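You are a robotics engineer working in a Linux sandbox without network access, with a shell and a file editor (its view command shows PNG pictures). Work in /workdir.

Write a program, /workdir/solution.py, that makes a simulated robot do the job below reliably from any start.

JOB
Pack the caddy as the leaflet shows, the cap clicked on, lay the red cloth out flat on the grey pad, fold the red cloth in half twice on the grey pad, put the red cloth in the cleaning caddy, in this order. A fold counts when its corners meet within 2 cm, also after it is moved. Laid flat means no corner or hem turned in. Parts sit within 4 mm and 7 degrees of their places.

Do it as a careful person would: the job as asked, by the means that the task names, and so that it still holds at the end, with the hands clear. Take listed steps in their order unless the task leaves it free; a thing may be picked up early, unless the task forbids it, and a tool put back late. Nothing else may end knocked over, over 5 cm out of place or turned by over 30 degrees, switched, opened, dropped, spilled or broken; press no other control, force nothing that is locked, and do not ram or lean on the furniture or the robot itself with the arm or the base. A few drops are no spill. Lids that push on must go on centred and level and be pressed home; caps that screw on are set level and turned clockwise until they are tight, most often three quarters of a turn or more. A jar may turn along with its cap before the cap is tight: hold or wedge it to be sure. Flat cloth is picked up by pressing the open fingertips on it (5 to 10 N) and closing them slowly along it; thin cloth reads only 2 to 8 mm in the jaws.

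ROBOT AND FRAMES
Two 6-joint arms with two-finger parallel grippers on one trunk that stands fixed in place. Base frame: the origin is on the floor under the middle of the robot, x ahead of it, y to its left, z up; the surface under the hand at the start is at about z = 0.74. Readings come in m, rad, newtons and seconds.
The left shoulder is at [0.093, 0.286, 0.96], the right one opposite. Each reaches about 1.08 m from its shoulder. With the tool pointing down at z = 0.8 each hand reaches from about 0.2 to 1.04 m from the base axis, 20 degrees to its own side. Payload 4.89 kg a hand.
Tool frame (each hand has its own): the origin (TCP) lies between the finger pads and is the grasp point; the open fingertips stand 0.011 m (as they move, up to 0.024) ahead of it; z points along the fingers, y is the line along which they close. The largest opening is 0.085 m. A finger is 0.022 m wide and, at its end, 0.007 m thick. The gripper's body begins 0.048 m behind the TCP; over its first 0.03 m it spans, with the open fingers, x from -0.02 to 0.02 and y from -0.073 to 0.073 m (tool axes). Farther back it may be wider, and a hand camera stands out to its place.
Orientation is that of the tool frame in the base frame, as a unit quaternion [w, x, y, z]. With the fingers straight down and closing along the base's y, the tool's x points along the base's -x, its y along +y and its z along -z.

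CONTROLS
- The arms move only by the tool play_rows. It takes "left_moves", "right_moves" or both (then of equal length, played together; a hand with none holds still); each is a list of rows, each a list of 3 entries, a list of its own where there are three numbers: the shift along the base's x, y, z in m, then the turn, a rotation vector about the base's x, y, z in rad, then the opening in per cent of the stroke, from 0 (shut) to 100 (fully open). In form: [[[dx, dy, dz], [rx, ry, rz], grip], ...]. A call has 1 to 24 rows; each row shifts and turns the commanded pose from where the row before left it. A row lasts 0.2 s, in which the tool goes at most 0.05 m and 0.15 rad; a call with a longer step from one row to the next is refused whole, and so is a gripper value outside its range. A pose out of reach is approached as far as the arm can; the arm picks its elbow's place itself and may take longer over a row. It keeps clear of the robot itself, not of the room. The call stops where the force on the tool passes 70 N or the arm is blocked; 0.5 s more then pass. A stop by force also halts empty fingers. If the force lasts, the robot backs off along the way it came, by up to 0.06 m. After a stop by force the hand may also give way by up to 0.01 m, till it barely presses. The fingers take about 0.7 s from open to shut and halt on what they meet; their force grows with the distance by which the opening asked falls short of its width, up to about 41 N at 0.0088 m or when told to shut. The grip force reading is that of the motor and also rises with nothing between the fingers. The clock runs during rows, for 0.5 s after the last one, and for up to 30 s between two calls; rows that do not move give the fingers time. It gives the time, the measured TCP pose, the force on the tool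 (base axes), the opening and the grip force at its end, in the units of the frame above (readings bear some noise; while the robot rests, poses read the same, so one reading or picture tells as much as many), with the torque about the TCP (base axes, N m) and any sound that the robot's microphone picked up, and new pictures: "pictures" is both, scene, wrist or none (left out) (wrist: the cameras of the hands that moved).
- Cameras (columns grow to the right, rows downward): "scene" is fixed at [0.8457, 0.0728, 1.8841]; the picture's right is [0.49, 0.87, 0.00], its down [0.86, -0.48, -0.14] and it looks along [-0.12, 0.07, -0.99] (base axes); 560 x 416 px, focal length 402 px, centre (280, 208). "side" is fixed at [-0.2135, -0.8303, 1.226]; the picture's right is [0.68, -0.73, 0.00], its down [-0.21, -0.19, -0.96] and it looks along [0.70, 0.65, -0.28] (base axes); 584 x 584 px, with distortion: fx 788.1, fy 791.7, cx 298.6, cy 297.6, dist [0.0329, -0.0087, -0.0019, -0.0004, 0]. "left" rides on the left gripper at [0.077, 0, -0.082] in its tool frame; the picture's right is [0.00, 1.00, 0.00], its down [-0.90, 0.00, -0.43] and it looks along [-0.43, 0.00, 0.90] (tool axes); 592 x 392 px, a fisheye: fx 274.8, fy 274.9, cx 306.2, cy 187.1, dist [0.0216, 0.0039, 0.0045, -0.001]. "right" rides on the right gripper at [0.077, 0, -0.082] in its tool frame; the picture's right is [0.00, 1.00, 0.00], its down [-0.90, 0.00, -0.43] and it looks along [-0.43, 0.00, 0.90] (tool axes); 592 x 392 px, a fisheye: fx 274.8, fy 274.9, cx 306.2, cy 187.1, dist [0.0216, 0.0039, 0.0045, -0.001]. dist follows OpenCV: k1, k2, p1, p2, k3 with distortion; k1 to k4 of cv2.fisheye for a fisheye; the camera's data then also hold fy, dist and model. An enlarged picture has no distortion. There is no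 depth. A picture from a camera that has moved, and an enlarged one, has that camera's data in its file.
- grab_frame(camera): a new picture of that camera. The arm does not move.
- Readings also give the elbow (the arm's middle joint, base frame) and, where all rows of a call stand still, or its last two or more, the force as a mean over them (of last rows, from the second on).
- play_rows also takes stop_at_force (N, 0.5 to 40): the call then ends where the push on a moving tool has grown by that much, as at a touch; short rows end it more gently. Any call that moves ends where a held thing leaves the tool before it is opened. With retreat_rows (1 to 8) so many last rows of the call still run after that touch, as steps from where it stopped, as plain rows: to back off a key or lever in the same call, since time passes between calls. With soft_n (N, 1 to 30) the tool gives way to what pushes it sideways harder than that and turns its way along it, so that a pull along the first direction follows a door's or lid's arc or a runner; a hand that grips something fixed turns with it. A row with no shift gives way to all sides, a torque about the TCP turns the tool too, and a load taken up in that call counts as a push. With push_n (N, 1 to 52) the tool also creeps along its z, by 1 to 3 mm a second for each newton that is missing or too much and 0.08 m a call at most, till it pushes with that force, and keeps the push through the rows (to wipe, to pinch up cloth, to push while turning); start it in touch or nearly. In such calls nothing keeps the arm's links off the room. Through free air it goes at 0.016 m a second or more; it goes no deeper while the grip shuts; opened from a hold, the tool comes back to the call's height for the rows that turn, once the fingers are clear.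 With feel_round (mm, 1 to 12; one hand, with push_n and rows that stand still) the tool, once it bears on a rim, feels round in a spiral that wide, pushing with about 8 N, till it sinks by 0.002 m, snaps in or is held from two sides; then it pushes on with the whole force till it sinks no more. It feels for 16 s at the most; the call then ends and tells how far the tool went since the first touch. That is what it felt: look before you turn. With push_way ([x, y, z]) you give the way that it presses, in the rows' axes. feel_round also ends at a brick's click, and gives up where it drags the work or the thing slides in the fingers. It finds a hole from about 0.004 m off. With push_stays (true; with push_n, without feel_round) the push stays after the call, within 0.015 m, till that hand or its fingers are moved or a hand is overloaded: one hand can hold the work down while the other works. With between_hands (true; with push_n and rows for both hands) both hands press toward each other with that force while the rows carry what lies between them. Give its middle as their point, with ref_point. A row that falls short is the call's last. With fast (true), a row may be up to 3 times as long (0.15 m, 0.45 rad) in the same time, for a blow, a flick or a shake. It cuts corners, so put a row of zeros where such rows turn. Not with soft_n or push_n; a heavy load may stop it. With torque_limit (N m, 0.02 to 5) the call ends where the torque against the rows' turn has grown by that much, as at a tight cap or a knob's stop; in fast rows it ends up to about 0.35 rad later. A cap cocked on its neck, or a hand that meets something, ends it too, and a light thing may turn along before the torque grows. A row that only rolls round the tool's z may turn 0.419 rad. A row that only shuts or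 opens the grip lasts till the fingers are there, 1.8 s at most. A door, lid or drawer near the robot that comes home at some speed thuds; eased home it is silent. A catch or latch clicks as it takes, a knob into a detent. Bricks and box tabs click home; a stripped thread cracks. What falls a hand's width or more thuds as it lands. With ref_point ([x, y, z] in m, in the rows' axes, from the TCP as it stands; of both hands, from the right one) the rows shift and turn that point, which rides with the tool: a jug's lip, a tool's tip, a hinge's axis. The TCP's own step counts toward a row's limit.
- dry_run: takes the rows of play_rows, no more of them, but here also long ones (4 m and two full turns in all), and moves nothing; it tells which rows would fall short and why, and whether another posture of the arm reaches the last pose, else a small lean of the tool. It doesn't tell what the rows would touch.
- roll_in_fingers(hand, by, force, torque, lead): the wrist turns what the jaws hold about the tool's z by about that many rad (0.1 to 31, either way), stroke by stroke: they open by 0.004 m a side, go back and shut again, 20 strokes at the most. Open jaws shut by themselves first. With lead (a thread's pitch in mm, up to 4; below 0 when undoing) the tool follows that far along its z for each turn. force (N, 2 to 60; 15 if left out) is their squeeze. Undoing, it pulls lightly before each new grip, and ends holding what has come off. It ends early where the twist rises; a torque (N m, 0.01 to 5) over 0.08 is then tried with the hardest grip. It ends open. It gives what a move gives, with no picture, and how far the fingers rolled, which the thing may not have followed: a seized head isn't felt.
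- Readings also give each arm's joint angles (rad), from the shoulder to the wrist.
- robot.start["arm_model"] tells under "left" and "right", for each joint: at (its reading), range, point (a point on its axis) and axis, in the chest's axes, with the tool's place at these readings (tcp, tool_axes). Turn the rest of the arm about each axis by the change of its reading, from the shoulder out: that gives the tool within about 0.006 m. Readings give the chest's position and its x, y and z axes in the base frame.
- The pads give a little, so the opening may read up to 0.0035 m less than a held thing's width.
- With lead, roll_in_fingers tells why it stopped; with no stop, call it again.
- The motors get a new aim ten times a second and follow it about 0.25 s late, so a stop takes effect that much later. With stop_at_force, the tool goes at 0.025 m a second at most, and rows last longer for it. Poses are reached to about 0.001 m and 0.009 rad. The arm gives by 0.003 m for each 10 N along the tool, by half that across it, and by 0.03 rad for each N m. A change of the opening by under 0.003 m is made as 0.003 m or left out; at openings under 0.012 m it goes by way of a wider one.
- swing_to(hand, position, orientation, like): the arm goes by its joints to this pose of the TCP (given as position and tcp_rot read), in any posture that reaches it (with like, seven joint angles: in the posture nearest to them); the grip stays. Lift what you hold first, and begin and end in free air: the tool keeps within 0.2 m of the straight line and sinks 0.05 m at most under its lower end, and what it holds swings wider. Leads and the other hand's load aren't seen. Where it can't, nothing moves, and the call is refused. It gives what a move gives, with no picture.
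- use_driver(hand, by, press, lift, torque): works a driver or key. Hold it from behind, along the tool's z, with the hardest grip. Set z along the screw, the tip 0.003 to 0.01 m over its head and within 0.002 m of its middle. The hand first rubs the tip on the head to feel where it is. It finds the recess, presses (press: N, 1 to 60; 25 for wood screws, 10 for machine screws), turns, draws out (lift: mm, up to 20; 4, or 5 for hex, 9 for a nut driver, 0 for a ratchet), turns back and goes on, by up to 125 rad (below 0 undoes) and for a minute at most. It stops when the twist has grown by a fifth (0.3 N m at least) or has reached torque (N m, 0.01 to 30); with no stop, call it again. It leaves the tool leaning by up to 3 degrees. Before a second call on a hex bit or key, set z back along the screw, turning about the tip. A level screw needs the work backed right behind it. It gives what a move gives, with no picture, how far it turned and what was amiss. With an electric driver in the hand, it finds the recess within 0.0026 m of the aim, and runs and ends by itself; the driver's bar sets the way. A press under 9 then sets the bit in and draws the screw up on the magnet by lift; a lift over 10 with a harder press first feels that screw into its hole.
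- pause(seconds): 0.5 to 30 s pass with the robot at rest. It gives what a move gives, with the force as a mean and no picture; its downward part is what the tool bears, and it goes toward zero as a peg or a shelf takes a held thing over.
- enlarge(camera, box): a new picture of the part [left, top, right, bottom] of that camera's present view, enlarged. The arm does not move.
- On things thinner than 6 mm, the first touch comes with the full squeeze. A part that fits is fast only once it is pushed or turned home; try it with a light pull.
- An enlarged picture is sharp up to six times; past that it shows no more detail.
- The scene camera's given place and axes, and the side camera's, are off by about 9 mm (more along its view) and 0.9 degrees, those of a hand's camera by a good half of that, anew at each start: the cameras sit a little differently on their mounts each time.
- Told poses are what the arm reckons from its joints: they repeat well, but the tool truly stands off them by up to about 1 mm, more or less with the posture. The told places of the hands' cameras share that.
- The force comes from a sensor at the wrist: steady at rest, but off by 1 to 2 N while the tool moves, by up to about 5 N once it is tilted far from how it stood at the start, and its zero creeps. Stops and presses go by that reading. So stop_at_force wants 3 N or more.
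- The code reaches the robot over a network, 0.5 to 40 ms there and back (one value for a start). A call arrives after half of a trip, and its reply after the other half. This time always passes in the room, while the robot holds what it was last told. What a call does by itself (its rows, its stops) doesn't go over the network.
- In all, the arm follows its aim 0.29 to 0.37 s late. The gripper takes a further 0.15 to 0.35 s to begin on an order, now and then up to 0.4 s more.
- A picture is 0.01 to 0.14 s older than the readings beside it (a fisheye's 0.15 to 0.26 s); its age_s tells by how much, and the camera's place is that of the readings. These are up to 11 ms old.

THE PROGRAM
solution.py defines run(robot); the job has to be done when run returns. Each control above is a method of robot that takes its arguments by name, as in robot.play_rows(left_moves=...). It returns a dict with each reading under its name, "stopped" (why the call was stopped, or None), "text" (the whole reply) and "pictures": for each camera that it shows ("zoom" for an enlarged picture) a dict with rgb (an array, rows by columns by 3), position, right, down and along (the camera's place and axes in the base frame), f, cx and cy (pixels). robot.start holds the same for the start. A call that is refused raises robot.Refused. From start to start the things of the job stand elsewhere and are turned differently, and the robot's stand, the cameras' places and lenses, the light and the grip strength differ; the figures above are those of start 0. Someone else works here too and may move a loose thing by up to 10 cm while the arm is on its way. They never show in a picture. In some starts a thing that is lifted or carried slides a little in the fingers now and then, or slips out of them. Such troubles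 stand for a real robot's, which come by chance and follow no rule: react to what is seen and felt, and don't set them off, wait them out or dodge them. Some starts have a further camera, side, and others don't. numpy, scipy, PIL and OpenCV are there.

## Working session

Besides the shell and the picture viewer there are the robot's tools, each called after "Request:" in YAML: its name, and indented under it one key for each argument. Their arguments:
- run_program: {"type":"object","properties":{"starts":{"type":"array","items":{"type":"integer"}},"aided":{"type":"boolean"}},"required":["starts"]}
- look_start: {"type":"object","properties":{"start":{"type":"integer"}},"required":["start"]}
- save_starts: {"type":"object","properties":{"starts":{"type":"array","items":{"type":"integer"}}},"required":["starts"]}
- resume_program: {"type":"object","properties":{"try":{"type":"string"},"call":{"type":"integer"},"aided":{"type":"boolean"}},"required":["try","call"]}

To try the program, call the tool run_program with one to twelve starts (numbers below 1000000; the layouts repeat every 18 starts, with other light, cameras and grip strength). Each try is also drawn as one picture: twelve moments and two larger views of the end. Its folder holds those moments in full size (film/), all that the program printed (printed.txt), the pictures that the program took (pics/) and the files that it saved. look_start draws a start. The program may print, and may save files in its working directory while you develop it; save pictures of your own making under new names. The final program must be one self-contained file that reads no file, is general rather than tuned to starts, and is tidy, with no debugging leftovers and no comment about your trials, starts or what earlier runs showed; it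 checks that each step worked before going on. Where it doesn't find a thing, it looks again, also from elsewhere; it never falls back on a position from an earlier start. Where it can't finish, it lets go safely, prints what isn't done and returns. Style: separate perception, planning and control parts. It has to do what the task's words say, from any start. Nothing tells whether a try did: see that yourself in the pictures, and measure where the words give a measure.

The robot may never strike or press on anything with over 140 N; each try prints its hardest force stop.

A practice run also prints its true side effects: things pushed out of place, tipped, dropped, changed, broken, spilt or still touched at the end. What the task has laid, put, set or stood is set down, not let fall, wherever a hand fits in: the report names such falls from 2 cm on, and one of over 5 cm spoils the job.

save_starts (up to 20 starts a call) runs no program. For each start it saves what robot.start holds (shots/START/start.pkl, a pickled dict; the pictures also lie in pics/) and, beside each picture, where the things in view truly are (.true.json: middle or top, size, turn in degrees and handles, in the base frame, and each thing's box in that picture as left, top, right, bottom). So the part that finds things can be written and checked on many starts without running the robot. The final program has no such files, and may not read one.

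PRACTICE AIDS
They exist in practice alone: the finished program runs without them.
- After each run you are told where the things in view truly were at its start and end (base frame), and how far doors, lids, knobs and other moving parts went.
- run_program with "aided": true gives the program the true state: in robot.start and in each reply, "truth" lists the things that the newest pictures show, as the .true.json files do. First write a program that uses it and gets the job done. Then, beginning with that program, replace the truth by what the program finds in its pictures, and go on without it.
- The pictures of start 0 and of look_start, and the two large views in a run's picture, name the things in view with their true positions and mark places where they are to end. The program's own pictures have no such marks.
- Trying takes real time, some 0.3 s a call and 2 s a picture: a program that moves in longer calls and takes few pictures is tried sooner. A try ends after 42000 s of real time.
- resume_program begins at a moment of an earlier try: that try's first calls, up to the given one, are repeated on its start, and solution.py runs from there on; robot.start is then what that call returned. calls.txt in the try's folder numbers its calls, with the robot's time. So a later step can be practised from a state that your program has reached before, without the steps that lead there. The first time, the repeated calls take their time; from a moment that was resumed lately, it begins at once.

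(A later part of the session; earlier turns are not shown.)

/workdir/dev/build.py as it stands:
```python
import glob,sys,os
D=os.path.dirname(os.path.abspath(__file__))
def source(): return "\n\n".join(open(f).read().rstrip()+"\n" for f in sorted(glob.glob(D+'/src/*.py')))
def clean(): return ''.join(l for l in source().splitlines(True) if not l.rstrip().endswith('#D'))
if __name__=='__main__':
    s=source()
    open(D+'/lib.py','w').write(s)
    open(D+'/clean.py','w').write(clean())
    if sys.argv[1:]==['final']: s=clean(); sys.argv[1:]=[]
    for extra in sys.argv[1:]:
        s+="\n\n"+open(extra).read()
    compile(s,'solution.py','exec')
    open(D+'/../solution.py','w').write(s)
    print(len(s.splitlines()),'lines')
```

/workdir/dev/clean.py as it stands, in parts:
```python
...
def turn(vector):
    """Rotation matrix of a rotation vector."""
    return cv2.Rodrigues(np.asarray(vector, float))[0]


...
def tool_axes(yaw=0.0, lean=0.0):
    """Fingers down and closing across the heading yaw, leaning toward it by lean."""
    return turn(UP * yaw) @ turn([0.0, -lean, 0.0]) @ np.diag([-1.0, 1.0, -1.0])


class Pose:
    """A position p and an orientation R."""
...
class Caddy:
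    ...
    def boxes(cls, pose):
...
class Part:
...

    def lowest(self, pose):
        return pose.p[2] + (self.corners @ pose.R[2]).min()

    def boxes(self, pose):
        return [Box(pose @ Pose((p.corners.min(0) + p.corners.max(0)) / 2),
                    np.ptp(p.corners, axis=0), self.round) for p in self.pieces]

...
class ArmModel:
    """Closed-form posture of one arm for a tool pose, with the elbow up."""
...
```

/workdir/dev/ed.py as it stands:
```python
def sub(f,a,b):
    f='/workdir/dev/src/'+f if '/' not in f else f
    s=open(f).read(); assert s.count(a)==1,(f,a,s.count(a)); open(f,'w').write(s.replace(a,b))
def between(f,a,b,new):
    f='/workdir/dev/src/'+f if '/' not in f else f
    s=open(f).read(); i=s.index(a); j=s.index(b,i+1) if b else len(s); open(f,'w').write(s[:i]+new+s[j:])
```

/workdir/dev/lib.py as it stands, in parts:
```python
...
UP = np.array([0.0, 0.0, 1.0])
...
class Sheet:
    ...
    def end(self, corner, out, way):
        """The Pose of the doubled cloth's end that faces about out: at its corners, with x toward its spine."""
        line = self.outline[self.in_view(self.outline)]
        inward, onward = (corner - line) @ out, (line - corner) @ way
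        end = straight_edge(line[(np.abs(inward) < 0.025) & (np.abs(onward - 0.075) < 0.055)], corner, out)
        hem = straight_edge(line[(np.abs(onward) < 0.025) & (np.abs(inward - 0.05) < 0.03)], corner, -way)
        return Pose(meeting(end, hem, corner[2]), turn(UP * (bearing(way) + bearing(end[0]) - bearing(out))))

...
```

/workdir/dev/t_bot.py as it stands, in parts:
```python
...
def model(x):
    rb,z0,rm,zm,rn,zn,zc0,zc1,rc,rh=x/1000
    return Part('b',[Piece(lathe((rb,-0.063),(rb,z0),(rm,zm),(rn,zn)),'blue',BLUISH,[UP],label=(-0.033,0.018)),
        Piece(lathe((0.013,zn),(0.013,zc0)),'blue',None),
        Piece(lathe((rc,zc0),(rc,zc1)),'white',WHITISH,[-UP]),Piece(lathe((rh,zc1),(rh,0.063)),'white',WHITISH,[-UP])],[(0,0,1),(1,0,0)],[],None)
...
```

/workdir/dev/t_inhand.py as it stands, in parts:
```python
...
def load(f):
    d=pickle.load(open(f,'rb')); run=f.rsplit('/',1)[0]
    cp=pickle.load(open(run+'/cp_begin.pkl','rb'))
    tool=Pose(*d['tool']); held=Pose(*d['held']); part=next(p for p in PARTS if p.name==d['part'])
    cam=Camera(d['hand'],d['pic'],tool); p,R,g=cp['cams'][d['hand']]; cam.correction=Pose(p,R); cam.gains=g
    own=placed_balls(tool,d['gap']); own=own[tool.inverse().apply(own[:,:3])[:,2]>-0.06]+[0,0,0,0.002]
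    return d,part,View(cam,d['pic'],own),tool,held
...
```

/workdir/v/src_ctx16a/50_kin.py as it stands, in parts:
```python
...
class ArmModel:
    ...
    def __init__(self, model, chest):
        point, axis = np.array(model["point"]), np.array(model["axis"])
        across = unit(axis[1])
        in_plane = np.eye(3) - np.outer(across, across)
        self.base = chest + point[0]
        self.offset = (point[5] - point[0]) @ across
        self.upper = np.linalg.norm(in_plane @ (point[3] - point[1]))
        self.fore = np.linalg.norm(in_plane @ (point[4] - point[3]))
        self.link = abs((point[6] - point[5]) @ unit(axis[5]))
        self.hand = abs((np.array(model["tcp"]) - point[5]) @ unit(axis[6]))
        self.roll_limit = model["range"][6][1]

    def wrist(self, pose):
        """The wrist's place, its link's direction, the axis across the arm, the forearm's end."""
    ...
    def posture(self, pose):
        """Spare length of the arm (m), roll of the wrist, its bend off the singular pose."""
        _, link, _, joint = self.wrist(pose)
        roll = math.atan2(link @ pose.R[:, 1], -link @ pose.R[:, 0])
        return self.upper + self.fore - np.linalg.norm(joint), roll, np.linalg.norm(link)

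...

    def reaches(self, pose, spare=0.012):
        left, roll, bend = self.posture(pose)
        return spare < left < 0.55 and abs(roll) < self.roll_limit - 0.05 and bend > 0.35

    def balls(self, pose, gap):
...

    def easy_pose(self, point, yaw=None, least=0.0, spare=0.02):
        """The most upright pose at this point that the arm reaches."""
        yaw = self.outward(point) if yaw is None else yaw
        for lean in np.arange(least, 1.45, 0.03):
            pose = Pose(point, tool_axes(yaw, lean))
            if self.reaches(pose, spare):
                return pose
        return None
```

```bash
cd /workdir/runs; grep -h "out of reach" 04[3-7]_*/log.txt | sed 's/.*out of reach/OOR/' | cut -c1-150 | sort | uniq -c | sort -rn | head -30; grep -c "out of reach" 04[3-7]_*/log.txt | grep -v ":0"; cat ../dev/fake.py
```

```text
      2 OOR, approached as far as the arm can: row 1 (row 1: joint 4 at its end (1 is at the shoulder); short by 0.008 m and 0.0 rad)']
      1 OOR, approached as far as the arm can: row 23 (row 23: joint 4 at its end (1 is at the shoulder); short by 0.018 m and 0.122 rad)']
      1 OOR, approached as far as the arm can: row 20 (row 20: joint 4 at its end (1 is at the shoulder); short by 0.021 m and 0.122 rad)']
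      1 OOR, approached as far as the arm can: row 2 (row 2: joint 4 at its end (1 is at the shoulder); short by 0.009 m and 0.07 rad)']
      1 OOR, approached as far as the arm can: row 19 (row 19: joint 4 at its end (1 is at the shoulder); short by 0.008 m and 0.035 rad)', 'stops so far: 1, 
      1 OOR, approached as far as the arm can: row 19 (row 19: joint 4 at its end (1 is at the shoulder); short by 0.006 m and 0.035 rad)']
      1 OOR, approached as far as the arm can: row 1 (row 1: joint 4 at its end (1 is at the shoulder); short by 0.008 m and 0.0 rad)', 'stops so far: 1, the 
      1 OOR, approached as far as the arm can: row 1 (row 1: joint 4 at its end (1 is at the shoulder); short by 0.005 m and 0.035 rad)']
      1 OOR, approached as far as the arm can: row 1 (row 1: joint 4 at its end (1 is at the shoulder); short by 0.005 m and 0.035 rad)', 'stops so far: 1, th
      1 OOR, approached as far as the arm can: row 1 (row 1: joint 4 at its end (1 is at the shoulder); short by 0.004 m and 0.017 rad)']
047_start40/log.txt:3
047_start43/log.txt:2
047_start46/log.txt:6
"""dry test of the cloth control with a kinematic stand-in robot"""
import sys; sys.path.insert(0,'/workdir'); import os; os.makedirs('/tmp/fk',exist_ok=True)
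import t_cloth, solution as s, numpy as np, pickle, copy
from scipy.spatial.transform import Rotation
D=t_cloth.D; os.chdir('/tmp/fk'); open('log.txt','w')
class Bot:
    def __init__(b,st): b.start=st; b.r={k:copy.deepcopy(v) for k,v in st.items()}; b.r['stopped']=None; b.r['text']=''; b.rows=0
    def play_rows(b,**k):
        for h in s.HANDS:
            rows=k.get(h+'_moves',[]); assert len(rows)<=24
            for i,(d,r,g) in enumerate(rows):
                assert np.linalg.norm(d)<=0.05 and np.linalg.norm(r)<=0.15 and 0<=g<=100,(d,r,g)
                b.r[h+'_position']=(np.array(b.r[h+'_position'])+d).tolist(); w,x,y,z=b.r[h+'_tcp_rot']
                x,y,z,w=(Rotation.from_rotvec(r)*Rotation.from_quat([x,y,z,w])).as_quat(); b.r[h+'_tcp_rot']=[w,x,y,z]; b.r[h+'_finger_gap']=max(g*0.00085,0.008)
            if rows: b.r[h+'_wrist_force']=[0,0,k.get('push_n',0)]; n=len(rows)
        b.r['time_s']+=0.2*n+0.5
        if k.get('stop_at_force')==3.0 and abs(b.r['left_position'][1]-b.r['right_position'][1])>0.22: return dict(b.r,stopped='as much as was asked')
        return dict(b.r)
    def pause(b,seconds): return dict(b.r)
s.TIPS[0]=False; s.hung=lambda *a:0; s.corners_now=lambda *a:0; s.balance=lambda *a:0; s.shot=lambda *a:0; s.checkpoint=lambda *a:0; s.corner_spread=lambda *a:0; s.LIMIT[0]=1e9
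for n in map(int,sys.argv[1:]):
    R,room,T=t_cloth.setup(n); r2=s.Room(); r2.pad=s.Pose(room.pad.p); r2.caddy=s.Pose(room.caddy.p); r2.packed=set(s.PARTS); r2.leaflet=room.leaflet; r2.outline=np.array([[-1,0,room.pad.p[0]-0.19]])
    bot=Bot(pickle.load(open(f'/workdir/shots/{n}/start.pkl','rb'))); rig=s.Rig(bot,r2); f=s.Folder(rig,r2,None); rig.move(s.PARKING); m=r2.pad.p+[0,0.01,0.002]
    def tr(tag,fn):
        t=bot.r['time_s']
        try: fn(); rig.park()
        except s.Trouble as e:
            import traceback; print(n,tag,'TROUBLE',e,[(x.name,x.line[:50]) for x in traceback.extract_tb(e.__traceback__)][2:5]); f.free_hands()
        return '%s %.0f'%(tag,bot.r['time_s']-t)
    out=[]
    def Q(m,a,b,yaw=0):
        q=t_cloth.Q(m,a,b,yaw); S=s.Sheet.__new__(s.Sheet); c=q.corners; S.outline=np.vstack([np.linspace(c[i],c[(i+1)%4],100) for i in range(4)]); S.depth=lambda p: np.ones(len(p)); S.share=0.25; S.reach=lambda *a: 0.0; q.blunt=np.zeros(4); q.sheet=S; q.flaw=lambda f:None; return q
    import glob
    cur=[Q(m,.2,.2)]; f.planner=s.ClothPlanner(rig.arms,r2); s.inspected=lambda *a:0
    def cloth(): rig.park(); return cur[0].sheet
    hol=[0]
    def hollow(h): hol[0]+=1; return hol[0]%3==0
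    class Sv: track_caddy=staticmethod(lambda b: None); cloth_middle=staticmethod(lambda: m+[np.random.choice([-0.13,0,0]),0,0]); hollow_under=staticmethod(hollow)
    Sv.cloth=staticmethod(cloth); f.survey=Sv; s.Quad=lambda sh: cur[0]
    if os.environ.get('SPREAD'):
      cur[0]=Q(m+[-0.09,0.02,0],.2,.296,0.05)
      for fn in ['027_start0/sheet01','027_start0/sheet03','027_start4/sheet01','027_start4/sheet03','027_start4/sheet05','027_start4/sheet08','026_start0/sheet05','031_start3/sheet08']:
        S=t_cloth.rebuild(pickle.load(open(f'/workdir/runs/{fn}.pkl','rb'))); S.__class__=s.Sheet; S=t_cloth.moved(S,(np.array(T['red cloth']['centre']) if fn.endswith('01') else m+[-0.05,0.05,0])-S.outline.mean(0))
        if fn.startswith('031'): f.opener=s.Opener(corner=S.outline.mean(0)+[-0.06,0.07,0])
        g=f.opener.grabs(S,None)
        out.append(tr(fn[8:]+str([len(x.places) for x in g]),lambda: out.append(next((i for i,x in enumerate(g) if f.open_out(x)),'NO WAY'))))
    cur[0]=Q(m,.148,.148)
    out.append(tr('f1',lambda: f.fold_once(Q(m,.296,.296))))
    for yaw in (0.02,-0.02): out.append(tr('f2',lambda: out.append(f.fold_again(Q(m+[-0.035,0,0],.148,.296,yaw))[1])))
    for side in (1,-1):
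      cur[0]=Q(r2.caddy.apply(s.Caddy.TRAY_MIDDLE)+[0.01*side,0.005,0],.15,.15,-0.15*side)
      out.append(tr('stow%d'%side,lambda: f.stow(Q(m+[-0.035,0,0],.148,.148,-0.2*side),side)))
    print(n,out)
```

```bash
cd /workdir/dev; cp -r src ../v/src_ctx17_0; cat > e9.py <<'E'
from ed import *
sub('src/50_kin.py','''        self.roll_limit = model["range"][6][1]
''','''        self.pitch_limit, self.roll_limit = model["range"][4][1], model["range"][6][1]
''')
sub('src/50_kin.py','''    def reaches(self, pose, spare=0.012):
        left, roll, bend = self.posture(pose)
        return spare < left < 0.55 and abs(roll) < self.roll_limit - 0.05 and bend > 0.35
''','''    def pitch(self, pose):
        """The reading of the joint at the forearm's end."""
        _, link, across, joint = self.wrist(pose)
        out, span = np.cross(across, UP), np.linalg.norm(joint)
        droop = math.acos(min((span ** 2 + self.fore ** 2 - self.upper ** 2) / (2 * span * self.fore), 1.0))
        return math.pi / 2 + math.atan2(link[2], link @ out) - math.atan2(joint[2], joint @ out) + droop

    def reaches(self, pose, spare=0.012):
        left, roll, bend = self.posture(pose)
        return (spare < left < 0.55 and abs(roll) < self.roll_limit - 0.05 and bend > 0.35
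                and (left < 0.1 or self.pitch(pose) < self.pitch_limit - 2 * spare))
''')
between('src/50_kin.py','''
    def easy_pose(self''','''        return None
''','')
E
cat ed.py; tail -12 src/50_kin.py
```

```text
def sub(f,a,b):
    f='/workdir/dev/src/'+f if '/' not in f else f
    s=open(f).read(); assert s.count(a)==1,(f,a,s.count(a)); open(f,'w').write(s.replace(a,b))
def between(f,a,b,new):
    f='/workdir/dev/src/'+f if '/' not in f else f
    s=open(f).read(); i=s.index(a); j=s.index(b,i+1) if b else len(s); open(f,'w').write(s[:i]+new+s[j:])
        """The heading in which the hand points when the arm stretches to this point."""
        away = np.asarray(point)[:2] - self.base[:2]
        return bearing(away) - 0.5 * math.asin(self.offset / np.linalg.norm(away))

    def easy_pose(self, point, yaw=None, least=0.0, spare=0.02):
        """The most upright pose at this point that the arm reaches."""
        yaw = self.outward(point) if yaw is None else yaw
        for lean in np.arange(least, 1.45, 0.03):
            pose = Pose(point, tool_axes(yaw, lean))
            if self.reaches(pose, spare):
                return pose
        return None
```

```bash
cd /workdir/dev; python3 - <<'E'
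from ed import *
sub('50_kin.py','''        self.roll_limit = model["range"][6][1]
''','''        self.pitch_limit, self.roll_limit = model["range"][4][1], model["range"][6][1]
''')
sub('50_kin.py','''    def reaches(self, pose, spare=0.012):
        left, roll, bend = self.posture(pose)
        return spare < left < 0.55 and abs(roll) < self.roll_limit - 0.05 and bend > 0.35
''','''    def pitch(self, pose):
        """The reading of the joint at the forearm's end."""
        _, link, across, joint = self.wrist(pose)
        out, span = np.cross(across, UP), np.linalg.norm(joint)
        droop = math.acos(min((span ** 2 + self.fore ** 2 - self.upper ** 2) / (2 * span * self.fore), 1.0))
        return math.pi / 2 + math.atan2(link[2], link @ out) - math.atan2(joint[2], joint @ out) + droop

    def reaches(self, pose, spare=0.012):
        left, roll, bend = self.posture(pose)
        return (spare < left < 0.55 and abs(roll) < self.roll_limit - 0.05 and bend > 0.35
                and (left < 0.1 or self.pitch(pose) < self.pitch_limit - 2 * spare))
''')
between('50_kin.py','''
    def easy_pose(self''',None,'')
between('35_parts.py','''    def lowest(self''','''    def boxes(self''','')
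E
python3 build.py final; cat > t_elbow.py <<'E'
import pickle, numpy as np
exec(open('clean.py').read())
s = pickle.load(open('../shots/0/start.pkl','rb'))
arm = ArmModel(s['arm_model']['right'], np.array(s['chest position']))
print(arm.pitch(Pose(s['right_position'],tool_axes())))
R=turn(math.pi/2*np.cross([1,0,0],UP))@tool_axes(-math.pi/2)
print(R[:,2],arm.pitch(Pose([0.5396,-0.1344,0.7758],R)))
E
python3 t_elbow.py; cd ../runs; for n in 42 43 48 51 40 46 47 39 41 53; do echo == $n; grep -E "^SHEET|QUAD|CHECKPOINT (flat|fold|stow)|^FOLD|SMOOTH|TROUBLE|STOWED" 047_start$n/log.txt | grep -B3 -E "CHECKPOINT flat|^FOLD|STOWED" | grep -v "^--" | cut -c1-170; done
```

```text
3088 lines
1.7598205755054424
[ 1.000000e+00  0.000000e+00 -6.123234e-17] 4.881833346847029
== 42
  QUAD [[850, -202], [858, 92], [642, 94], [642, -197]] len [294. 216. 291. 208.] blunt [5. 1. 0. 0.] ragged 4
SHEET 11  area 1.007 true 1.0 [[972, 62, 748], [971, -232, 745], [679, -233, 751], [677, 59, 746]] hems ['302/290', '302/288', '293/273', '291/272'] t617 real 1636
  QUAD [[974, -233], [975, 61], [678, 61], [675, -235]] len [293. 297. 296. 299.] blunt [4. 0. 3. 5.] ragged 4
CHECKPOINT flat t 616.6 pics 80 real 1636
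SHEET 12  area 0.482 true 0.51 [[701, 79, 745], [615, -204, 730], [615, -204, 737], [701, 77, 747]] hems ['266/261', '192/165', '149/138', '109/76'] t670 real 1879
  QUAD [[748, -248], [841, 34], [699, 80], [606, -204]] len [297. 150. 299. 149.] blunt [0. 1. 2. 0.] ragged 2
FOLD 1 pairs 01 296 12 7 23 294 30 3 02 296 13 294
  QUAD [[806, -86], [844, 48], [701, 88], [661, -47]] len [140. 149. 140. 150.] blunt [1. 5. 4. 3.] ragged 4
SHEET 15  area 0.241 true 0.25 [[700, 84, 745], [703, 84, 751], [701, 76, 749], [699, 81, 748]] hems ['228/202', '151/128', '137/84'] t709 real 2144
  QUAD [[806, -86], [844, 48], [701, 88], [661, -47]] len [140. 149. 140. 150.] blunt [1. 5. 4. 3.] ragged 4
FOLD 2 pairs 01 7 12 8 23 5 30 4 02 9 13 6
  QUAD [[755, -86], [773, 51], [642, 71], [642, -71]] len [138. 132. 142. 114.] blunt [1. 4. 0. 0.] ragged 3
SHEET 17  area 0.223 true 0.26 [[730, -467, 747], [717, -455, 750], [714, -458, 747], [730, -467, 749]] hems ['142/111', '155/111', '108/101', '77/56'] t784 real 2526
  QUAD [[864, -464], [863, -311], [714, -315], [712, -467]] len [153. 149. 152. 152.] blunt [1. 0. 4. 9.] ragged 7
STOWED pairs 01 18 12 5 23 18 30 2 02 18 13 18
  SMOOTH right [ 0.6718 -0.2352  0.7459]
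SHEET 46  area 1.008 true 1.0 [[970, -236, 745], [961, 54, 764], [677, 61, 745], [684, -224, 745]] hems ['298/282', '285/279', '296/278', '282/276'] t1441 real 6697
  QUAD [[970, -237], [971, 58], [674, 63], [672, -235]] len [295. 296. 298. 298.] blunt [ 1.  3.  4. 12.] ragged 8
CHECKPOINT flat t 1441.2 pics 141 real 6697
SHEET 47  area 0.481 true 0.51 [[614, -205, 726], [700, 74, 745], [705, 79, 748], [626, -194, 736]] hems ['263/236', '192/143', '143/120', '113/99'] t1500 real 6992
  QUAD [[749, -249], [840, 35], [702, 80], [602, -204]] len [299. 146. 301. 154.] blunt [0. 3. 4. 0.] ragged 3
FOLD 1 pairs 01 293 12 8 23 284 30 19 02 299 13 278
  QUAD [[805, -87], [845, 45], [702, 93], [661, -51]] len [137. 151. 150. 149.] blunt [ 2.  3. 10.  2.] ragged 10
SHEET 50  area 0.244 true 0.25 [[709, 89, 748], [698, 75, 745], [701, 79, 745], [713, 69, 758]] hems ['150/132', '129/82', '132/81', '141/74'] t1544 real 7347
  QUAD [[805, -87], [845, 45], [702, 93], [661, -51]] len [137. 151. 150. 149.] blunt [ 2.  3. 10.  2.] ragged 10
FOLD 2 pairs 01 18 12 5 23 20 30 23 02 13 13 21
== 43
  QUAD [[807, -88], [805, 206], [597, 200], [597, -94]] len [294. 208. 294. 210.] blunt [3. 7. 0. 0.] ragged 5
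SHEET 11  area 1.007 true 0.98 [[631, -132, 746], [629, 162, 746], [922, 163, 745], [926, -127, 745]] hems ['298/284', '300/283', '294/272', '289/269'] t570 real 1631
  QUAD [[928, -127], [928, 166], [630, 165], [632, -133]] len [293. 298. 298. 297.] blunt [2. 6. 3. 2.] ragged 4
CHECKPOINT flat t 570.2 pics 84 real 1631
SHEET 12  area 0.475 true 0.51 [[653, -149, 752], [565, 131, 731], [569, 136, 726], [650, -144, 750]] hems ['253/225', '189/181', '148/138', '88/70'] t620 real 1859
  QUAD [[794, -103], [700, 179], [557, 137], [654, -152]] len [297. 149. 304. 148.] blunt [2. 0. 0. 2.] ragged 1
FOLD 1 pairs 01 294 12 8 23 292 30 6 02 298 13 288
  QUAD [[795, -108], [753, 31], [611, -15], [653, -154]] len [145. 150. 146. 149.] blunt [1. 2. 2. 2.] ragged 3
SHEET 15  area 0.251 true 0.26 [[651, -152, 750], [652, -146, 751], [659, -150, 753], [649, -146, 748]] hems ['151/134', '145/125', '145/118', '150/117'] t658 real 2077
  QUAD [[795, -108], [753, 31], [611, -15], [653, -154]] len [145. 150. 146. 149.] blunt [1. 2. 2. 2.] ragged 3
FOLD 2 pairs 01 6 12 8 23 12 30 7 02 9 13 4
  QUAD [[965, -167], [961, 130], [666, 125], [667, -172]] len [297. 295. 297. 298.] blunt [12.  4.  2.  3.] ragged 9
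SHEET 45  area 1.009 true 1.0 [[635, -135, 747], [919, -122, 745], [927, 162, 745], [634, 161, 746]] hems ['299/286', '305/279', '284/276', '294/274'] t1299 real 5018
  QUAD [[933, -133], [931, 163], [636, 162], [636, -136]] len [297. 295. 299. 297.] blunt [12.  4.  2.  2.] ragged 8
CHECKPOINT flat t 1298.7 pics 150 real 5018
SHEET 46  area 0.472 true 0.51 [[653, -150, 751], [658, -128, 751], [564, 136, 733], [563, 132, 736]] hems ['253/227', '185/179', '148/138', '88/73'] t1349 real 5543
  QUAD [[794, -104], [698, 178], [557, 135], [654, -151]] len [297. 147. 303. 148.] blunt [2. 0. 0. 1.] ragged 2
FOLD 1 pairs 01 23 12 281 23 5 30 296 02 300 13 277
  QUAD [[794, -121], [770, 12], [623, -16], [654, -162]] len [135. 149. 149. 145.] blunt [3. 2. 2. 8.] ragged 7
SHEET 49  area 0.240 true 0.25 [[651, -150, 751], [659, -129, 748], [660, -158, 754], [655, -148, 752]] hems ['175/147', '148/131', '141/100', '133/84'] t1388 real 5935
  QUAD [[794, -121], [770, 12], [623, -16], [654, -162]] len [135. 149. 149. 145.] blunt [3. 2. 2. 8.] ragged 7
FOLD 2 pairs 01 23 12 30 23 11 30 5 02 12 13 20
  QUAD [[718, -127], [713, 11], [596, 6], [596, -140]] len [138. 116. 145. 122.] blunt [6. 3. 0. 0.] ragged 5
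SHEET 51  area 0.247 true 0.25 [[803, -371, 759], [787, -362, 755], [816, -361, 754], [820, -357, 747]] hems ['243/178', '151/133', '134/95'] t1447 real 6360
  QUAD [[821, -374], [818, -226], [679, -219], [673, -373]] len [149. 139. 154. 147.] blunt [10.  5.  4.  3.] ragged 8
STOWED pairs 01 19 12 29 23 9 30 25 02 17 13 34
== 48
  QUAD [[897, -152], [897, 146], [599, 135], [604, -155]] len [298. 298. 291. 293.] blunt [2. 6. 0. 3.] ragged 9
SHEET 43  area 0.995 true 0.98 [[923, 116, 745], [923, -179, 748], [632, -177, 751], [630, 101, 761]] hems ['300/287', '293/272', '278/268', '300/260'] t1202 real 4414
  QUAD [[924, -181], [928, 116], [630, 112], [628, -178]] len [297. 298. 290. 295.] blunt [2. 5. 9. 3.] ragged 8
CHECKPOINT flat t 1201.6 pics 136 real 4414
SHEET 44  area 0.476 true 0.51 [[655, 128, 751], [570, -152, 720], [568, -153, 731], [650, 111, 765]] hems ['269/260', '194/162', '103/85', '100/75'] t1255 real 4679
  QUAD [[696, -198], [794, 82], [653, 130], [555, -151]] len [297. 149. 298. 149.] blunt [0. 1. 4. 0.] ragged 3
FOLD 1 pairs 01 294 12 11 23 279 30 23 02 295 13 279
  QUAD [[754, -48], [790, 96], [647, 131], [609, -9]] len [149. 147. 145. 150.] blunt [2. 2. 3. 2.] ragged 2
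SHEET 47  area 0.252 true 0.26 [[648, 129, 750], [653, 129, 768], [653, 130, 759], [646, 121, 759]] hems ['151/135', '145/130', '147/127', '145/126'] t1292 real 4912
  QUAD [[754, -48], [790, 96], [647, 131], [609, -9]] len [149. 147. 145. 150.] blunt [2. 2. 3. 2.] ragged 2
FOLD 2 pairs 01 19 12 9 23 11 30 12 02 10 13 14
  QUAD [[703, -46], [724, 99], [595, 119], [594, -30]] len [146. 131. 149. 111.] blunt [2. 1. 0. 0.] ragged 3
SHEET 49  area 0.211 true 0.26 [[671, -418, 753], [669, -406, 769], [665, -406, 764], [682, -413, 765]] hems ['209/130', '153/120', '146/93'] t1362 real 5515
  QUAD [[809, -415], [805, -267], [656, -265], [667, -423]] len [148. 150. 159. 142.] blunt [2. 0. 8. 6.] ragged 6
STOWED pairs 01 20 12 6 23 18 30 17 02 17 13 15
== 51
  QUAD [[806, -229], [808, 66], [592, 61], [592, -232]] len [295. 216. 293. 214.] blunt [3. 5. 0. 0.] ragged 4
SHEET 18  area 1.010 true 0.99 [[632, -279, 751], [927, -274, 752], [923, 18, 745], [629, 11, 745]] hems ['300/288', '296/280', '296/279', '296/266'] t698 real 2575
  QUAD [[927, -278], [926, 16], [629, 14], [629, -285]] len [294. 298. 298. 299.] blunt [1. 3. 3. 7.] ragged 5
CHECKPOINT flat t 698.1 pics 88 real 2575
SHEET 19  area 0.479 true 0.51 [[565, -252, 732], [576, -252, 717], [651, 29, 748], [652, 26, 750]] hems ['262/257', '192/164', '145/124', '115/82'] t754 real 2914
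  QUAD [[697, -300], [791, -17], [650, 28], [555, -256]] len [298. 148. 299. 149.] blunt [0. 1. 2. 0.] ragged 2
FOLD 1 pairs 01 19 12 292 23 4 30 292 02 294 13 290
  QUAD [[761, -150], [795, -4], [645, 26], [612, -116]] len [149. 153. 146. 152.] blunt [3. 6. 1. 3.] ragged 4
SHEET 22  area 0.260 true 0.27 [[649, 23, 751], [659, 9, 763], [647, 28, 748], [647, 25, 750]] hems ['296/226', '152/126', '79/37'] t800 real 3210
  QUAD [[761, -150], [795, -4], [645, 26], [612, -116]] len [149. 153. 146. 152.] blunt [3. 6. 1. 3.] ragged 4
FOLD 2 pairs 01 21 12 27 23 4 30 3 02 6 13 24
== 40
  QUAD [[802, -113], [804, 179], [597, 183], [597, -108]] len [292. 207. 291. 205.] blunt [2. 3. 0. 0.] ragged 4
SHEET 26  area 0.993 true 0.99 [[921, -132, 749], [630, -121, 745], [631, 168, 750], [924, 161, 758]] hems ['304/291', '296/278', '290/272', '295/271'] t838 real 3379
  QUAD [[922, -130], [926, 162], [628, 167], [628, -127]] len [293. 297. 294. 294.] blunt [1. 2. 2. 6.] ragged 4
CHECKPOINT flat t 838.1 pics 95 real 3379
SHEET 27  area 0.462 true 0.5 [[659, -151, 745], [653, -141, 747], [563, 135, 739], [574, 131, 719]] hems ['253/227', '185/164', '130/58', '75/51'] t891 real 3659
  QUAD [[790, -103], [698, 178], [554, 132], [655, -151]] len [296. 151. 301. 144.] blunt [9. 0. 0. 3.] ragged 12
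FOLD 1 pairs 01 12 12 290 23 23 30 296 02 302 13 285
  QUAD [[808, -104], [783, 191], [597, 172], [596, -121]] len [296. 187. 292. 212.] blunt [9. 2. 0. 0.] ragged 8
SHEET 45  area 0.998 true 0.98 [[925, 162, 746], [632, 159, 749], [629, -128, 745], [919, -134, 745]] hems ['298/284', '304/281', '288/272', '288/270'] t1282 real 5539
  QUAD [[923, -134], [926, 162], [634, 164], [625, -131]] len [296. 292. 295. 298.] blunt [8. 1. 5. 5.] ragged 6
CHECKPOINT flat t 1282.1 pics 125 real 5539
SHEET 46  area 0.453 true 0.5 [[563, 133, 731], [566, 122, 737], [665, -149, 747], [658, -144, 750]] hems ['276/233', '188/176', '120/110', '74/55'] t1336 real 5984
  QUAD [[789, -104], [694, 178], [552, 133], [658, -153]] len [297. 148. 305. 139.] blunt [9. 0. 0. 7.] ragged 8
FOLD 1 pairs 01 13 12 289 23 9 30 293 02 300 13 282
  QUAD [[800, -110], [758, 33], [613, -8], [656, -150]] len [149. 150. 149. 150.] blunt [10.  3.  3.  5.] ragged 8
SHEET 49  area 0.255 true 0.27 [[664, -148, 752], [660, -137, 752], [660, -148, 748], [655, -142, 750]] hems ['150/119', '148/118', '135/113', '150/86'] t1374 real 6308
  QUAD [[800, -110], [758, 33], [613, -8], [656, -150]] len [149. 150. 149. 150.] blunt [10.  3.  3.  5.] ragged 8
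FOLD 2 pairs 01 12 12 12 23 8 30 11 02 6 13 7
== 46
  QUAD [[792, -98], [763, 189], [595, 180], [593, -109]] len [289. 168. 289. 199.] blunt [5. 3. 0. 0.] ragged 7
SHEET 11  area 0.984 true 0.97 [[630, 166, 750], [919, 157, 754], [921, -135, 749], [627, -119, 745]] hems ['292/277', '298/276', '296/272', '297/252'] t808 real 2026
  QUAD [[924, -135], [922, 155], [629, 169], [627, -124]] len [290. 293. 293. 297.] blunt [4. 0. 2. 5.] ragged 5
CHECKPOINT flat t 808.1 pics 176 real 2026
SHEET 12  area 0.473 true 0.51 [[563, 140, 741], [572, 133, 722], [651, -148, 745], [648, -139, 748]] hems ['313/258', '179/166', '148/117', '103/77'] t859 real 2286
  QUAD [[787, -102], [699, 177], [552, 140], [648, -147]] len [293. 151. 302. 147.] blunt [0. 0. 0. 1.] ragged 2
FOLD 1 pairs 01 22 12 293 23 10 30 292 02 301 13 284
  QUAD [[791, -109], [749, 34], [606, -6], [645, -147]] len [149. 148. 147. 150.] blunt [3. 1. 3. 1.] ragged 4
SHEET 15  area 0.255 true 0.27 [[652, -141, 753], [653, -139, 761], [647, -149, 745], [645, -140, 748]] hems ['152/122', '147/118', '149/84', '147/73'] t897 real 2564
  QUAD [[791, -109], [749, 34], [606, -6], [645, -147]] len [149. 148. 147. 150.] blunt [3. 1. 3. 1.] ragged 4
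FOLD 2 pairs 01 8 12 20 23 10 30 9 02 12 13 15
  QUAD [[801, -118], [781, 170], [595, 170], [593, -123]] len [289. 186. 293. 208.] blunt [7. 2. 0. 0.] ragged 6
SHEET 36  area 0.988 true 0.98 [[635, 167, 751], [924, 155, 745], [920, -137, 745], [626, -122, 745]] hems ['293/278', '293/278', '294/277', '296/276'] t1330 real 4753
  QUAD [[925, -137], [924, 153], [633, 169], [628, -128]] len [290. 291. 297. 297.] blunt [6. 1. 3. 6.] ragged 5
CHECKPOINT flat t 1329.7 pics 216 real 4753
SHEET 37  area 0.474 true 0.51 [[565, 141, 742], [564, 136, 742], [651, -147, 748], [648, -139, 748]] hems ['312/262', '187/133', '145/117', '104/78'] t1386 real 5303
  QUAD [[788, -102], [700, 178], [554, 142], [647, -147]] len [293. 150. 303. 148.] blunt [1. 0. 0. 3.] ragged 2
FOLD 1 pairs 01 5 12 296 23 9 30 292 02 301 13 288
  QUAD [[788, -106], [747, 35], [605, -5], [646, -146]] len [147. 147. 147. 148.] blunt [1. 1. 2. 2.] ragged 4
SHEET 40  area 0.251 true 0.26 [[653, -143, 751], [650, -139, 753], [650, -147, 746], [646, -140, 747]] hems ['149/127', '148/118', '147/116', '146/86'] t1424 real 5690
  QUAD [[788, -106], [747, 35], [605, -5], [646, -146]] len [147. 147. 147. 148.] blunt [1. 1. 2. 2.] ragged 4
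FOLD 2 pairs 01 5 12 11 23 8 30 9 02 7 13 7
== 47
  QUAD [[807, -58], [791, 233], [593, 221], [595, -73]] len [291. 198. 293. 213.] blunt [7. 1. 0. 0.] ragged 7
SHEET 25  area 0.995 true 0.98 [[927, 212, 748], [919, -81, 745], [629, -78, 754], [631, 211, 747]] hems ['300/288', '299/281', '292/273', '290/270'] t826 real 3106
  QUAD [[923, -79], [926, 213], [632, 214], [625, -81]] len [292. 294. 296. 298.] blunt [6. 0. 4. 5.] ragged 5
CHECKPOINT flat t 826.5 pics 95 real 3106
SHEET 26  area 0.475 true 0.51 [[564, 185, 725], [651, -95, 748], [656, -99, 754], [565, 178, 736]] hems ['235/216', '193/186', '143/123', '98/69'] t878 real 3365
  QUAD [[792, -54], [698, 228], [555, 185], [652, -101]] len [297. 149. 302. 148.] blunt [2. 0. 0. 4.] ragged 4
FOLD 1 pairs 01 294 12 9 23 292 30 13 02 300 13 286
  QUAD [[794, -59], [750, 81], [608, 33], [653, -103]] len [146. 150. 144. 147.] blunt [1. 3. 3. 2.] ragged 3
SHEET 29  area 0.249 true 0.26 [[656, -101, 755], [650, -96, 747], [655, -99, 753], [653, -92, 753]] hems ['148/139', '150/135', '148/134', '142/117'] t913 real 3581
  QUAD [[794, -59], [750, 81], [608, 33], [653, -103]] len [146. 150. 144. 147.] blunt [1. 3. 3. 2.] ragged 3
FOLD 2 pairs 01 11 12 8 23 7 30 10 02 3 13 8
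== 39
  QUAD [[804, -184], [804, 108], [597, 111], [597, -181]] len [292. 207. 292. 207.] blunt [3. 3. 0. 0.] ragged 2
SHEET 9  area 1.003 true 0.99 [[632, 115, 745], [928, 108, 745], [924, -183, 745], [631, -177, 745]] hems ['300/285', '297/283', '292/274', '295/274'] t610 real 1774
  QUAD [[924, -183], [927, 111], [629, 118], [629, -178]] len [294. 298. 297. 295.] blunt [1. 4. 4. 2.] ragged 3
CHECKPOINT flat t 610.4 pics 86 real 1774
SHEET 10  area 0.472 true 0.52 [[653, 127, 747], [650, 122, 745], [562, -158, 735], [565, -151, 736]] hems ['254/234', '177/168', '148/139', '88/61'] t665 real 2032
  QUAD [[698, -199], [792, 83], [652, 131], [555, -158]] len [298. 147. 304. 149.] blunt [0. 2. 3. 0.] ragged 2
FOLD 1 pairs 01 6 12 294 23 8 30 292 02 299 13 286
  QUAD [[756, -55], [796, 87], [650, 129], [611, -14]] len [148. 151. 148. 151.] blunt [2. 3. 2. 2.] ragged 2
SHEET 13  area 0.257 true 0.27 [[650, 126, 747], [648, 120, 745], [656, 128, 748], [654, 120, 749]] hems ['149/135', '150/134', '146/123', '152/121'] t702 real 2225
  QUAD [[756, -55], [796, 87], [650, 129], [611, -14]] len [148. 151. 148. 151.] blunt [2. 3. 2. 2.] ragged 2
FOLD 2 pairs 01 7 12 12 23 8 30 7 02 6 13 7
  QUAD [[705, -53], [730, 93], [597, 116], [597, -38]] len [148. 135. 153. 109.] blunt [1. 3. 0. 0.] ragged 3
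SHEET 15  area 0.262 true 0.27 [[671, -414, 751], [680, -415, 747], [669, -404, 751], [673, -404, 751]] hems ['177/139', '152/111', '118/96', '79/41'] t768 real 2542
  QUAD [[820, -408], [809, -261], [663, -258], [669, -418]] len [148. 146. 160. 151.] blunt [3. 1. 9. 6.] ragged 7
STOWED pairs 01 10 12 16 23 4 30 10 02 10 13 14
== 41
  QUAD [[846, -223], [858, 71], [645, 83], [643, -207]] len [294. 213. 291. 203.] blunt [3. 3. 0. 0.] ragged 3
SHEET 8  area 0.999 true 0.98 [[679, 65, 746], [975, 57, 745], [975, -233, 745], [682, -223, 755]] hems ['300/288', '291/276', '296/274', '293/272'] t486 real 1315
  QUAD [[973, -234], [975, 60], [678, 70], [677, -225]] len [294. 297. 295. 296.] blunt [2. 3. 3. 7.] ragged 6
CHECKPOINT flat t 486.5 pics 74 real 1315
SHEET 9  area 0.475 true 0.51 [[704, 81, 747], [701, 74, 745], [612, -205, 728], [615, -197, 745]] hems ['241/220', '181/176', '148/137', '103/64'] t540 real 1562
  QUAD [[744, -246], [843, 35], [703, 85], [602, -203]] len [298. 148. 305. 148.] blunt [4. 3. 2. 0.] ragged 18
FOLD 1 pairs 01 8 12 293 23 19 30 292 02 301 13 284
  QUAD [[831, -192], [825, 95], [645, 92], [643, -203]] len [287. 180. 295. 188.] blunt [8. 5. 0. 0.] ragged 7
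SHEET 20  area 0.999 true 1.0 [[972, 59, 745], [682, 63, 747], [674, -227, 748], [965, -230, 745]] hems ['295/280', '294/277', '293/277', '295/276'] t766 real 2837
  QUAD [[971, -231], [974, 60], [680, 71], [672, -227]] len [291. 295. 298. 299.] blunt [7. 3. 6. 2.] ragged 5
CHECKPOINT flat t 766.3 pics 93 real 2837
SHEET 21  area 0.463 true 0.5 [[702, 75, 748], [703, 72, 749], [611, -204, 734], [614, -202, 733]] hems ['249/231', '180/149', '148/132', '102/72'] t821 real 3146
  QUAD [[742, -245], [841, 34], [701, 79], [603, -202]] len [296. 147. 298. 145.] blunt [0. 1. 2. 0.] ragged 4
FOLD 1 pairs 01 3 12 291 23 4 30 291 02 294 13 289
  QUAD [[802, -101], [843, 42], [697, 79], [660, -61]] len [149. 151. 146. 148.] blunt [3. 3. 3. 2.] ragged 2
SHEET 24  area 0.253 true 0.26 [[698, 74, 747], [698, 72, 748], [702, 76, 749], [704, 74, 751]] hems ['150/132', '152/127', '143/123', '142/97'] t857 real 3355
  QUAD [[802, -101], [843, 42], [697, 79], [660, -61]] len [149. 151. 146. 148.] blunt [3. 3. 3. 2.] ragged 2
FOLD 2 pairs 01 2 12 6 23 3 30 7 02 5 13 7
  QUAD [[751, -97], [780, 49], [645, 71], [644, -79]] len [149. 137. 150. 108.] blunt [2. 4. 0. 0.] ragged 4
SHEET 27  area 0.252 true 0.26 [[730, -462, 748], [728, -462, 750], [723, -458, 752], [725, -451, 753]] hems ['151/140', '145/123', '147/104'] t942 real 3664
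  QUAD [[865, -448], [850, -300], [701, -314], [723, -463]] len [149. 150. 151. 143.] blunt [2. 3. 6. 3.] ragged 4
STOWED pairs 01 3 12 7 23 7 30 13 02 9 13 12
== 53
  QUAD [[853, -154], [851, 139], [647, 136], [647, -158]] len [293. 204. 294. 206.] blunt [5. 2. 0. 0.] ragged 4
SHEET 11  area 1.011 true 0.99 [[679, -182, 745], [679, 112, 745], [974, 115, 751], [973, -178, 745]] hems ['299/283', '297/283', '297/275', '294/274'] t584 real 1646
  QUAD [[975, -181], [976, 114], [679, 115], [677, -183]] len [294. 297. 298. 299.] blunt [4. 1. 3. 3.] ragged 3
CHECKPOINT flat t 583.7 pics 78 real 1646
SHEET 12  area 0.466 true 0.51 [[618, -154, 725], [703, 126, 747], [702, 129, 745], [619, -152, 724]] hems ['262/247', '180/158', '146/120', '77/55'] t642 real 1936
  QUAD [[744, -197], [845, 83], [702, 129], [606, -154]] len [297. 150. 298. 145.] blunt [0. 3. 1. 0.] ragged 3
FOLD 1 pairs 01 293 12 4 23 294 30 2 02 296 13 291
  QUAD [[807, -49], [842, 93], [700, 129], [662, -12]] len [146. 146. 146. 150.] blunt [2. 1. 2. 1.] ragged 2
SHEET 15  area 0.250 true 0.26 [[703, 126, 747], [699, 125, 747], [698, 128, 745], [704, 126, 749]] hems ['149/133', '150/131', '146/128', '144/121'] t680 real 2151
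  QUAD [[807, -49], [842, 93], [700, 129], [662, -12]] len [146. 146. 146. 150.] blunt [2. 1. 2. 1.] ragged 2
FOLD 2 pairs 01 4 12 4 23 7 30 2 02 6 13 5
  QUAD [[753, -47], [772, 98], [647, 113], [647, -35]] len [146. 126. 147. 107.] blunt [2. 3. 0. 0.] ragged 3
SHEET 17  area 0.254 true 0.27 [[719, -413, 749], [726, -421, 749], [723, -422, 747], [723, -412, 754]] hems ['150/133', '143/128', '149/127', '146/126'] t740 real 2427
  QUAD [[866, -422], [863, -271], [715, -270], [722, -421]] len [151. 148. 151. 144.] blunt [4. 1. 5. 1.] ragged 4
STOWED pairs 01 11 12 4 23 12 30 6 02 10 13 11
```

```bash
cd /workdir/runs; ls 047_start51/tip* 047_start46/tip* | head -50; grep -n -A22 "^FOLD 1" 047_start51/log.txt | cut -c1-220
```

```text
047_start46/tip11_001_side_down.png
047_start46/tip12_002_r_open.png
047_start46/tip12_003_side_clamp.png
047_start46/tip12_004_side_mid.png
047_start46/tip13_005_side_over.png
047_start46/tip15_006_side_shoved.png
047_start46/tip16_007_r_open.png
047_start46/tip36_008_side_down.png
047_start46/tip37_009_r_open.png
047_start46/tip37_010_side_clamp.png
047_start46/tip37_011_side_mid.png
047_start46/tip38_012_side_over.png
047_start46/tip40_013_side_shoved.png
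047_start46/tip41_014_r_open.png
047_start51/tip18_001_side_down.png
047_start51/tip19_002_l_open.png
047_start51/tip19_003_side_clamp.png
047_start51/tip19_004_side_mid.png
047_start51/tip20_005_side_over.png
047_start51/tip22_006_side_shoved.png
047_start51/tip23_007_side_shoved.png
047_start51/tip24_008_side_shoved.png
403:FOLD 1 pairs 01 19 12 292 23 4 30 292 02 294 13 290
404-CHECKPOINT fold1 t 754.0 pics 89 real 2914
405-    t755.1 1  l [ 0.5042 -0.2245  0.738 ] gap 50.4 gf 0 F [-3.5  2.9  0.7]  
406-    t758.1 6 {'stop_at_force': 6.0} l [ 0.5625 -0.2418  0.7378] gap 50.4 gf 0 F [-3.9  2.7  0.3]  
407-    t766.8 8  l [ 0.561  -0.2421  0.744 ] gap 14.3 gf 0 F [-3.   2.4  0.3]  
408-    t772.5 1  l [ 0.561  -0.2421  0.744 ] gap 3.2 gf 5 F [-3.1  2.5  0.4]  
409-  PINCHED ['l gap 3.2 gf 5']
410-  SHOT clamp 0.51 [[562, -252, 745], [580, -248, 743], [651, 29, 748], [652, 26, 750]] 0.762 ['l gap 3.2 gf 5', 'r gap 2.4 gf 38']
411-    t777.1 14  r [ 0.7431 -0.1602  0.8753] gap 2.4 gf 38 F [-3.7  1.5  2.2] l [ 0.6063 -0.1151  0.8732] gap 3.2 gf 5 F [ 0.4  1.3 -0.7]  
412-  SHOT mid 0.3 [[610, -116, 881], [624, -122, 874], [647, 28, 748], [648, 25, 750]] 0.886 ['l gap 3.2 gf 5', 'r gap 2.4 gf 38']
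413-SHEET 20  area 0.274 true 0.3 [[610, -116, 881], [624, -122, 874], [647, 28, 748], [648, 25, 750]] hems ['165/135', '145/124', '115/88'] t778 real 3118
414-  QUAD [[749, -187], [790, -5], [646, 27], [611, -129]] len [186. 148. 159. 149.] blunt [0. 1. 2. 0.] ragged 12
415-  crept [0.6506 0.0274 0.7458] [0.6458 0.0266 0.7458] 5.273713323337544
416-    t781.9 14  r [ 0.7858 -0.0291  0.7765] gap 2.4 gf 38 F [-3.   0.8  1.7] l [0.6488 0.0123 0.7715] gap 3.5 gf 5 F [ 1.1  0.8 -0.1]  
417-  SHOT over 0.27 [[653, 18, 769], [664, 10, 760], [647, 28, 749], [647, 25, 750]] 0.769 ['l gap 3.5 gf 6', 'r gap 2.4 gf 38']
418-    t784.2 3  r [ 0.7861 -0.0299  0.7812] gap 22.4 gf 0 F [-0.2  0.3  0.8]  
419-    t786.1 6  r [ 0.8112 -0.039   0.7933] gap 22.4 gf 0 F [-0.5  0.2  1.6]  
420-    t787.0 1  r [ 0.812  -0.0394  0.833 ] gap 22.4 gf 0 F [0.1 0.7 0.4]  
421-    t788.2 3  l [0.6496 0.0121 0.7796] gap 22.4 gf 0 F [-2.6  1.7 -0.5]  
422-    t790.1 6  l [0.6235 0.0205 0.7921] gap 22.4 gf 0 F [-1.2  2.  -0.1]  
423-    t791.0 1  l [0.6236 0.0211 0.8312] gap 22.4 gf 0 F [-2.   1.7 -0.4]  
424-    t794.9 16  l [0.4486 0.4996 1.05  ] gap 22.4 gf 0 F [-0.1  0.2  0. ]  
425-    t799.4 19  r [ 0.4485 -0.4994  1.0504] gap 22.4 gf 0 F [-0.7  1.1  0.4]  
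```

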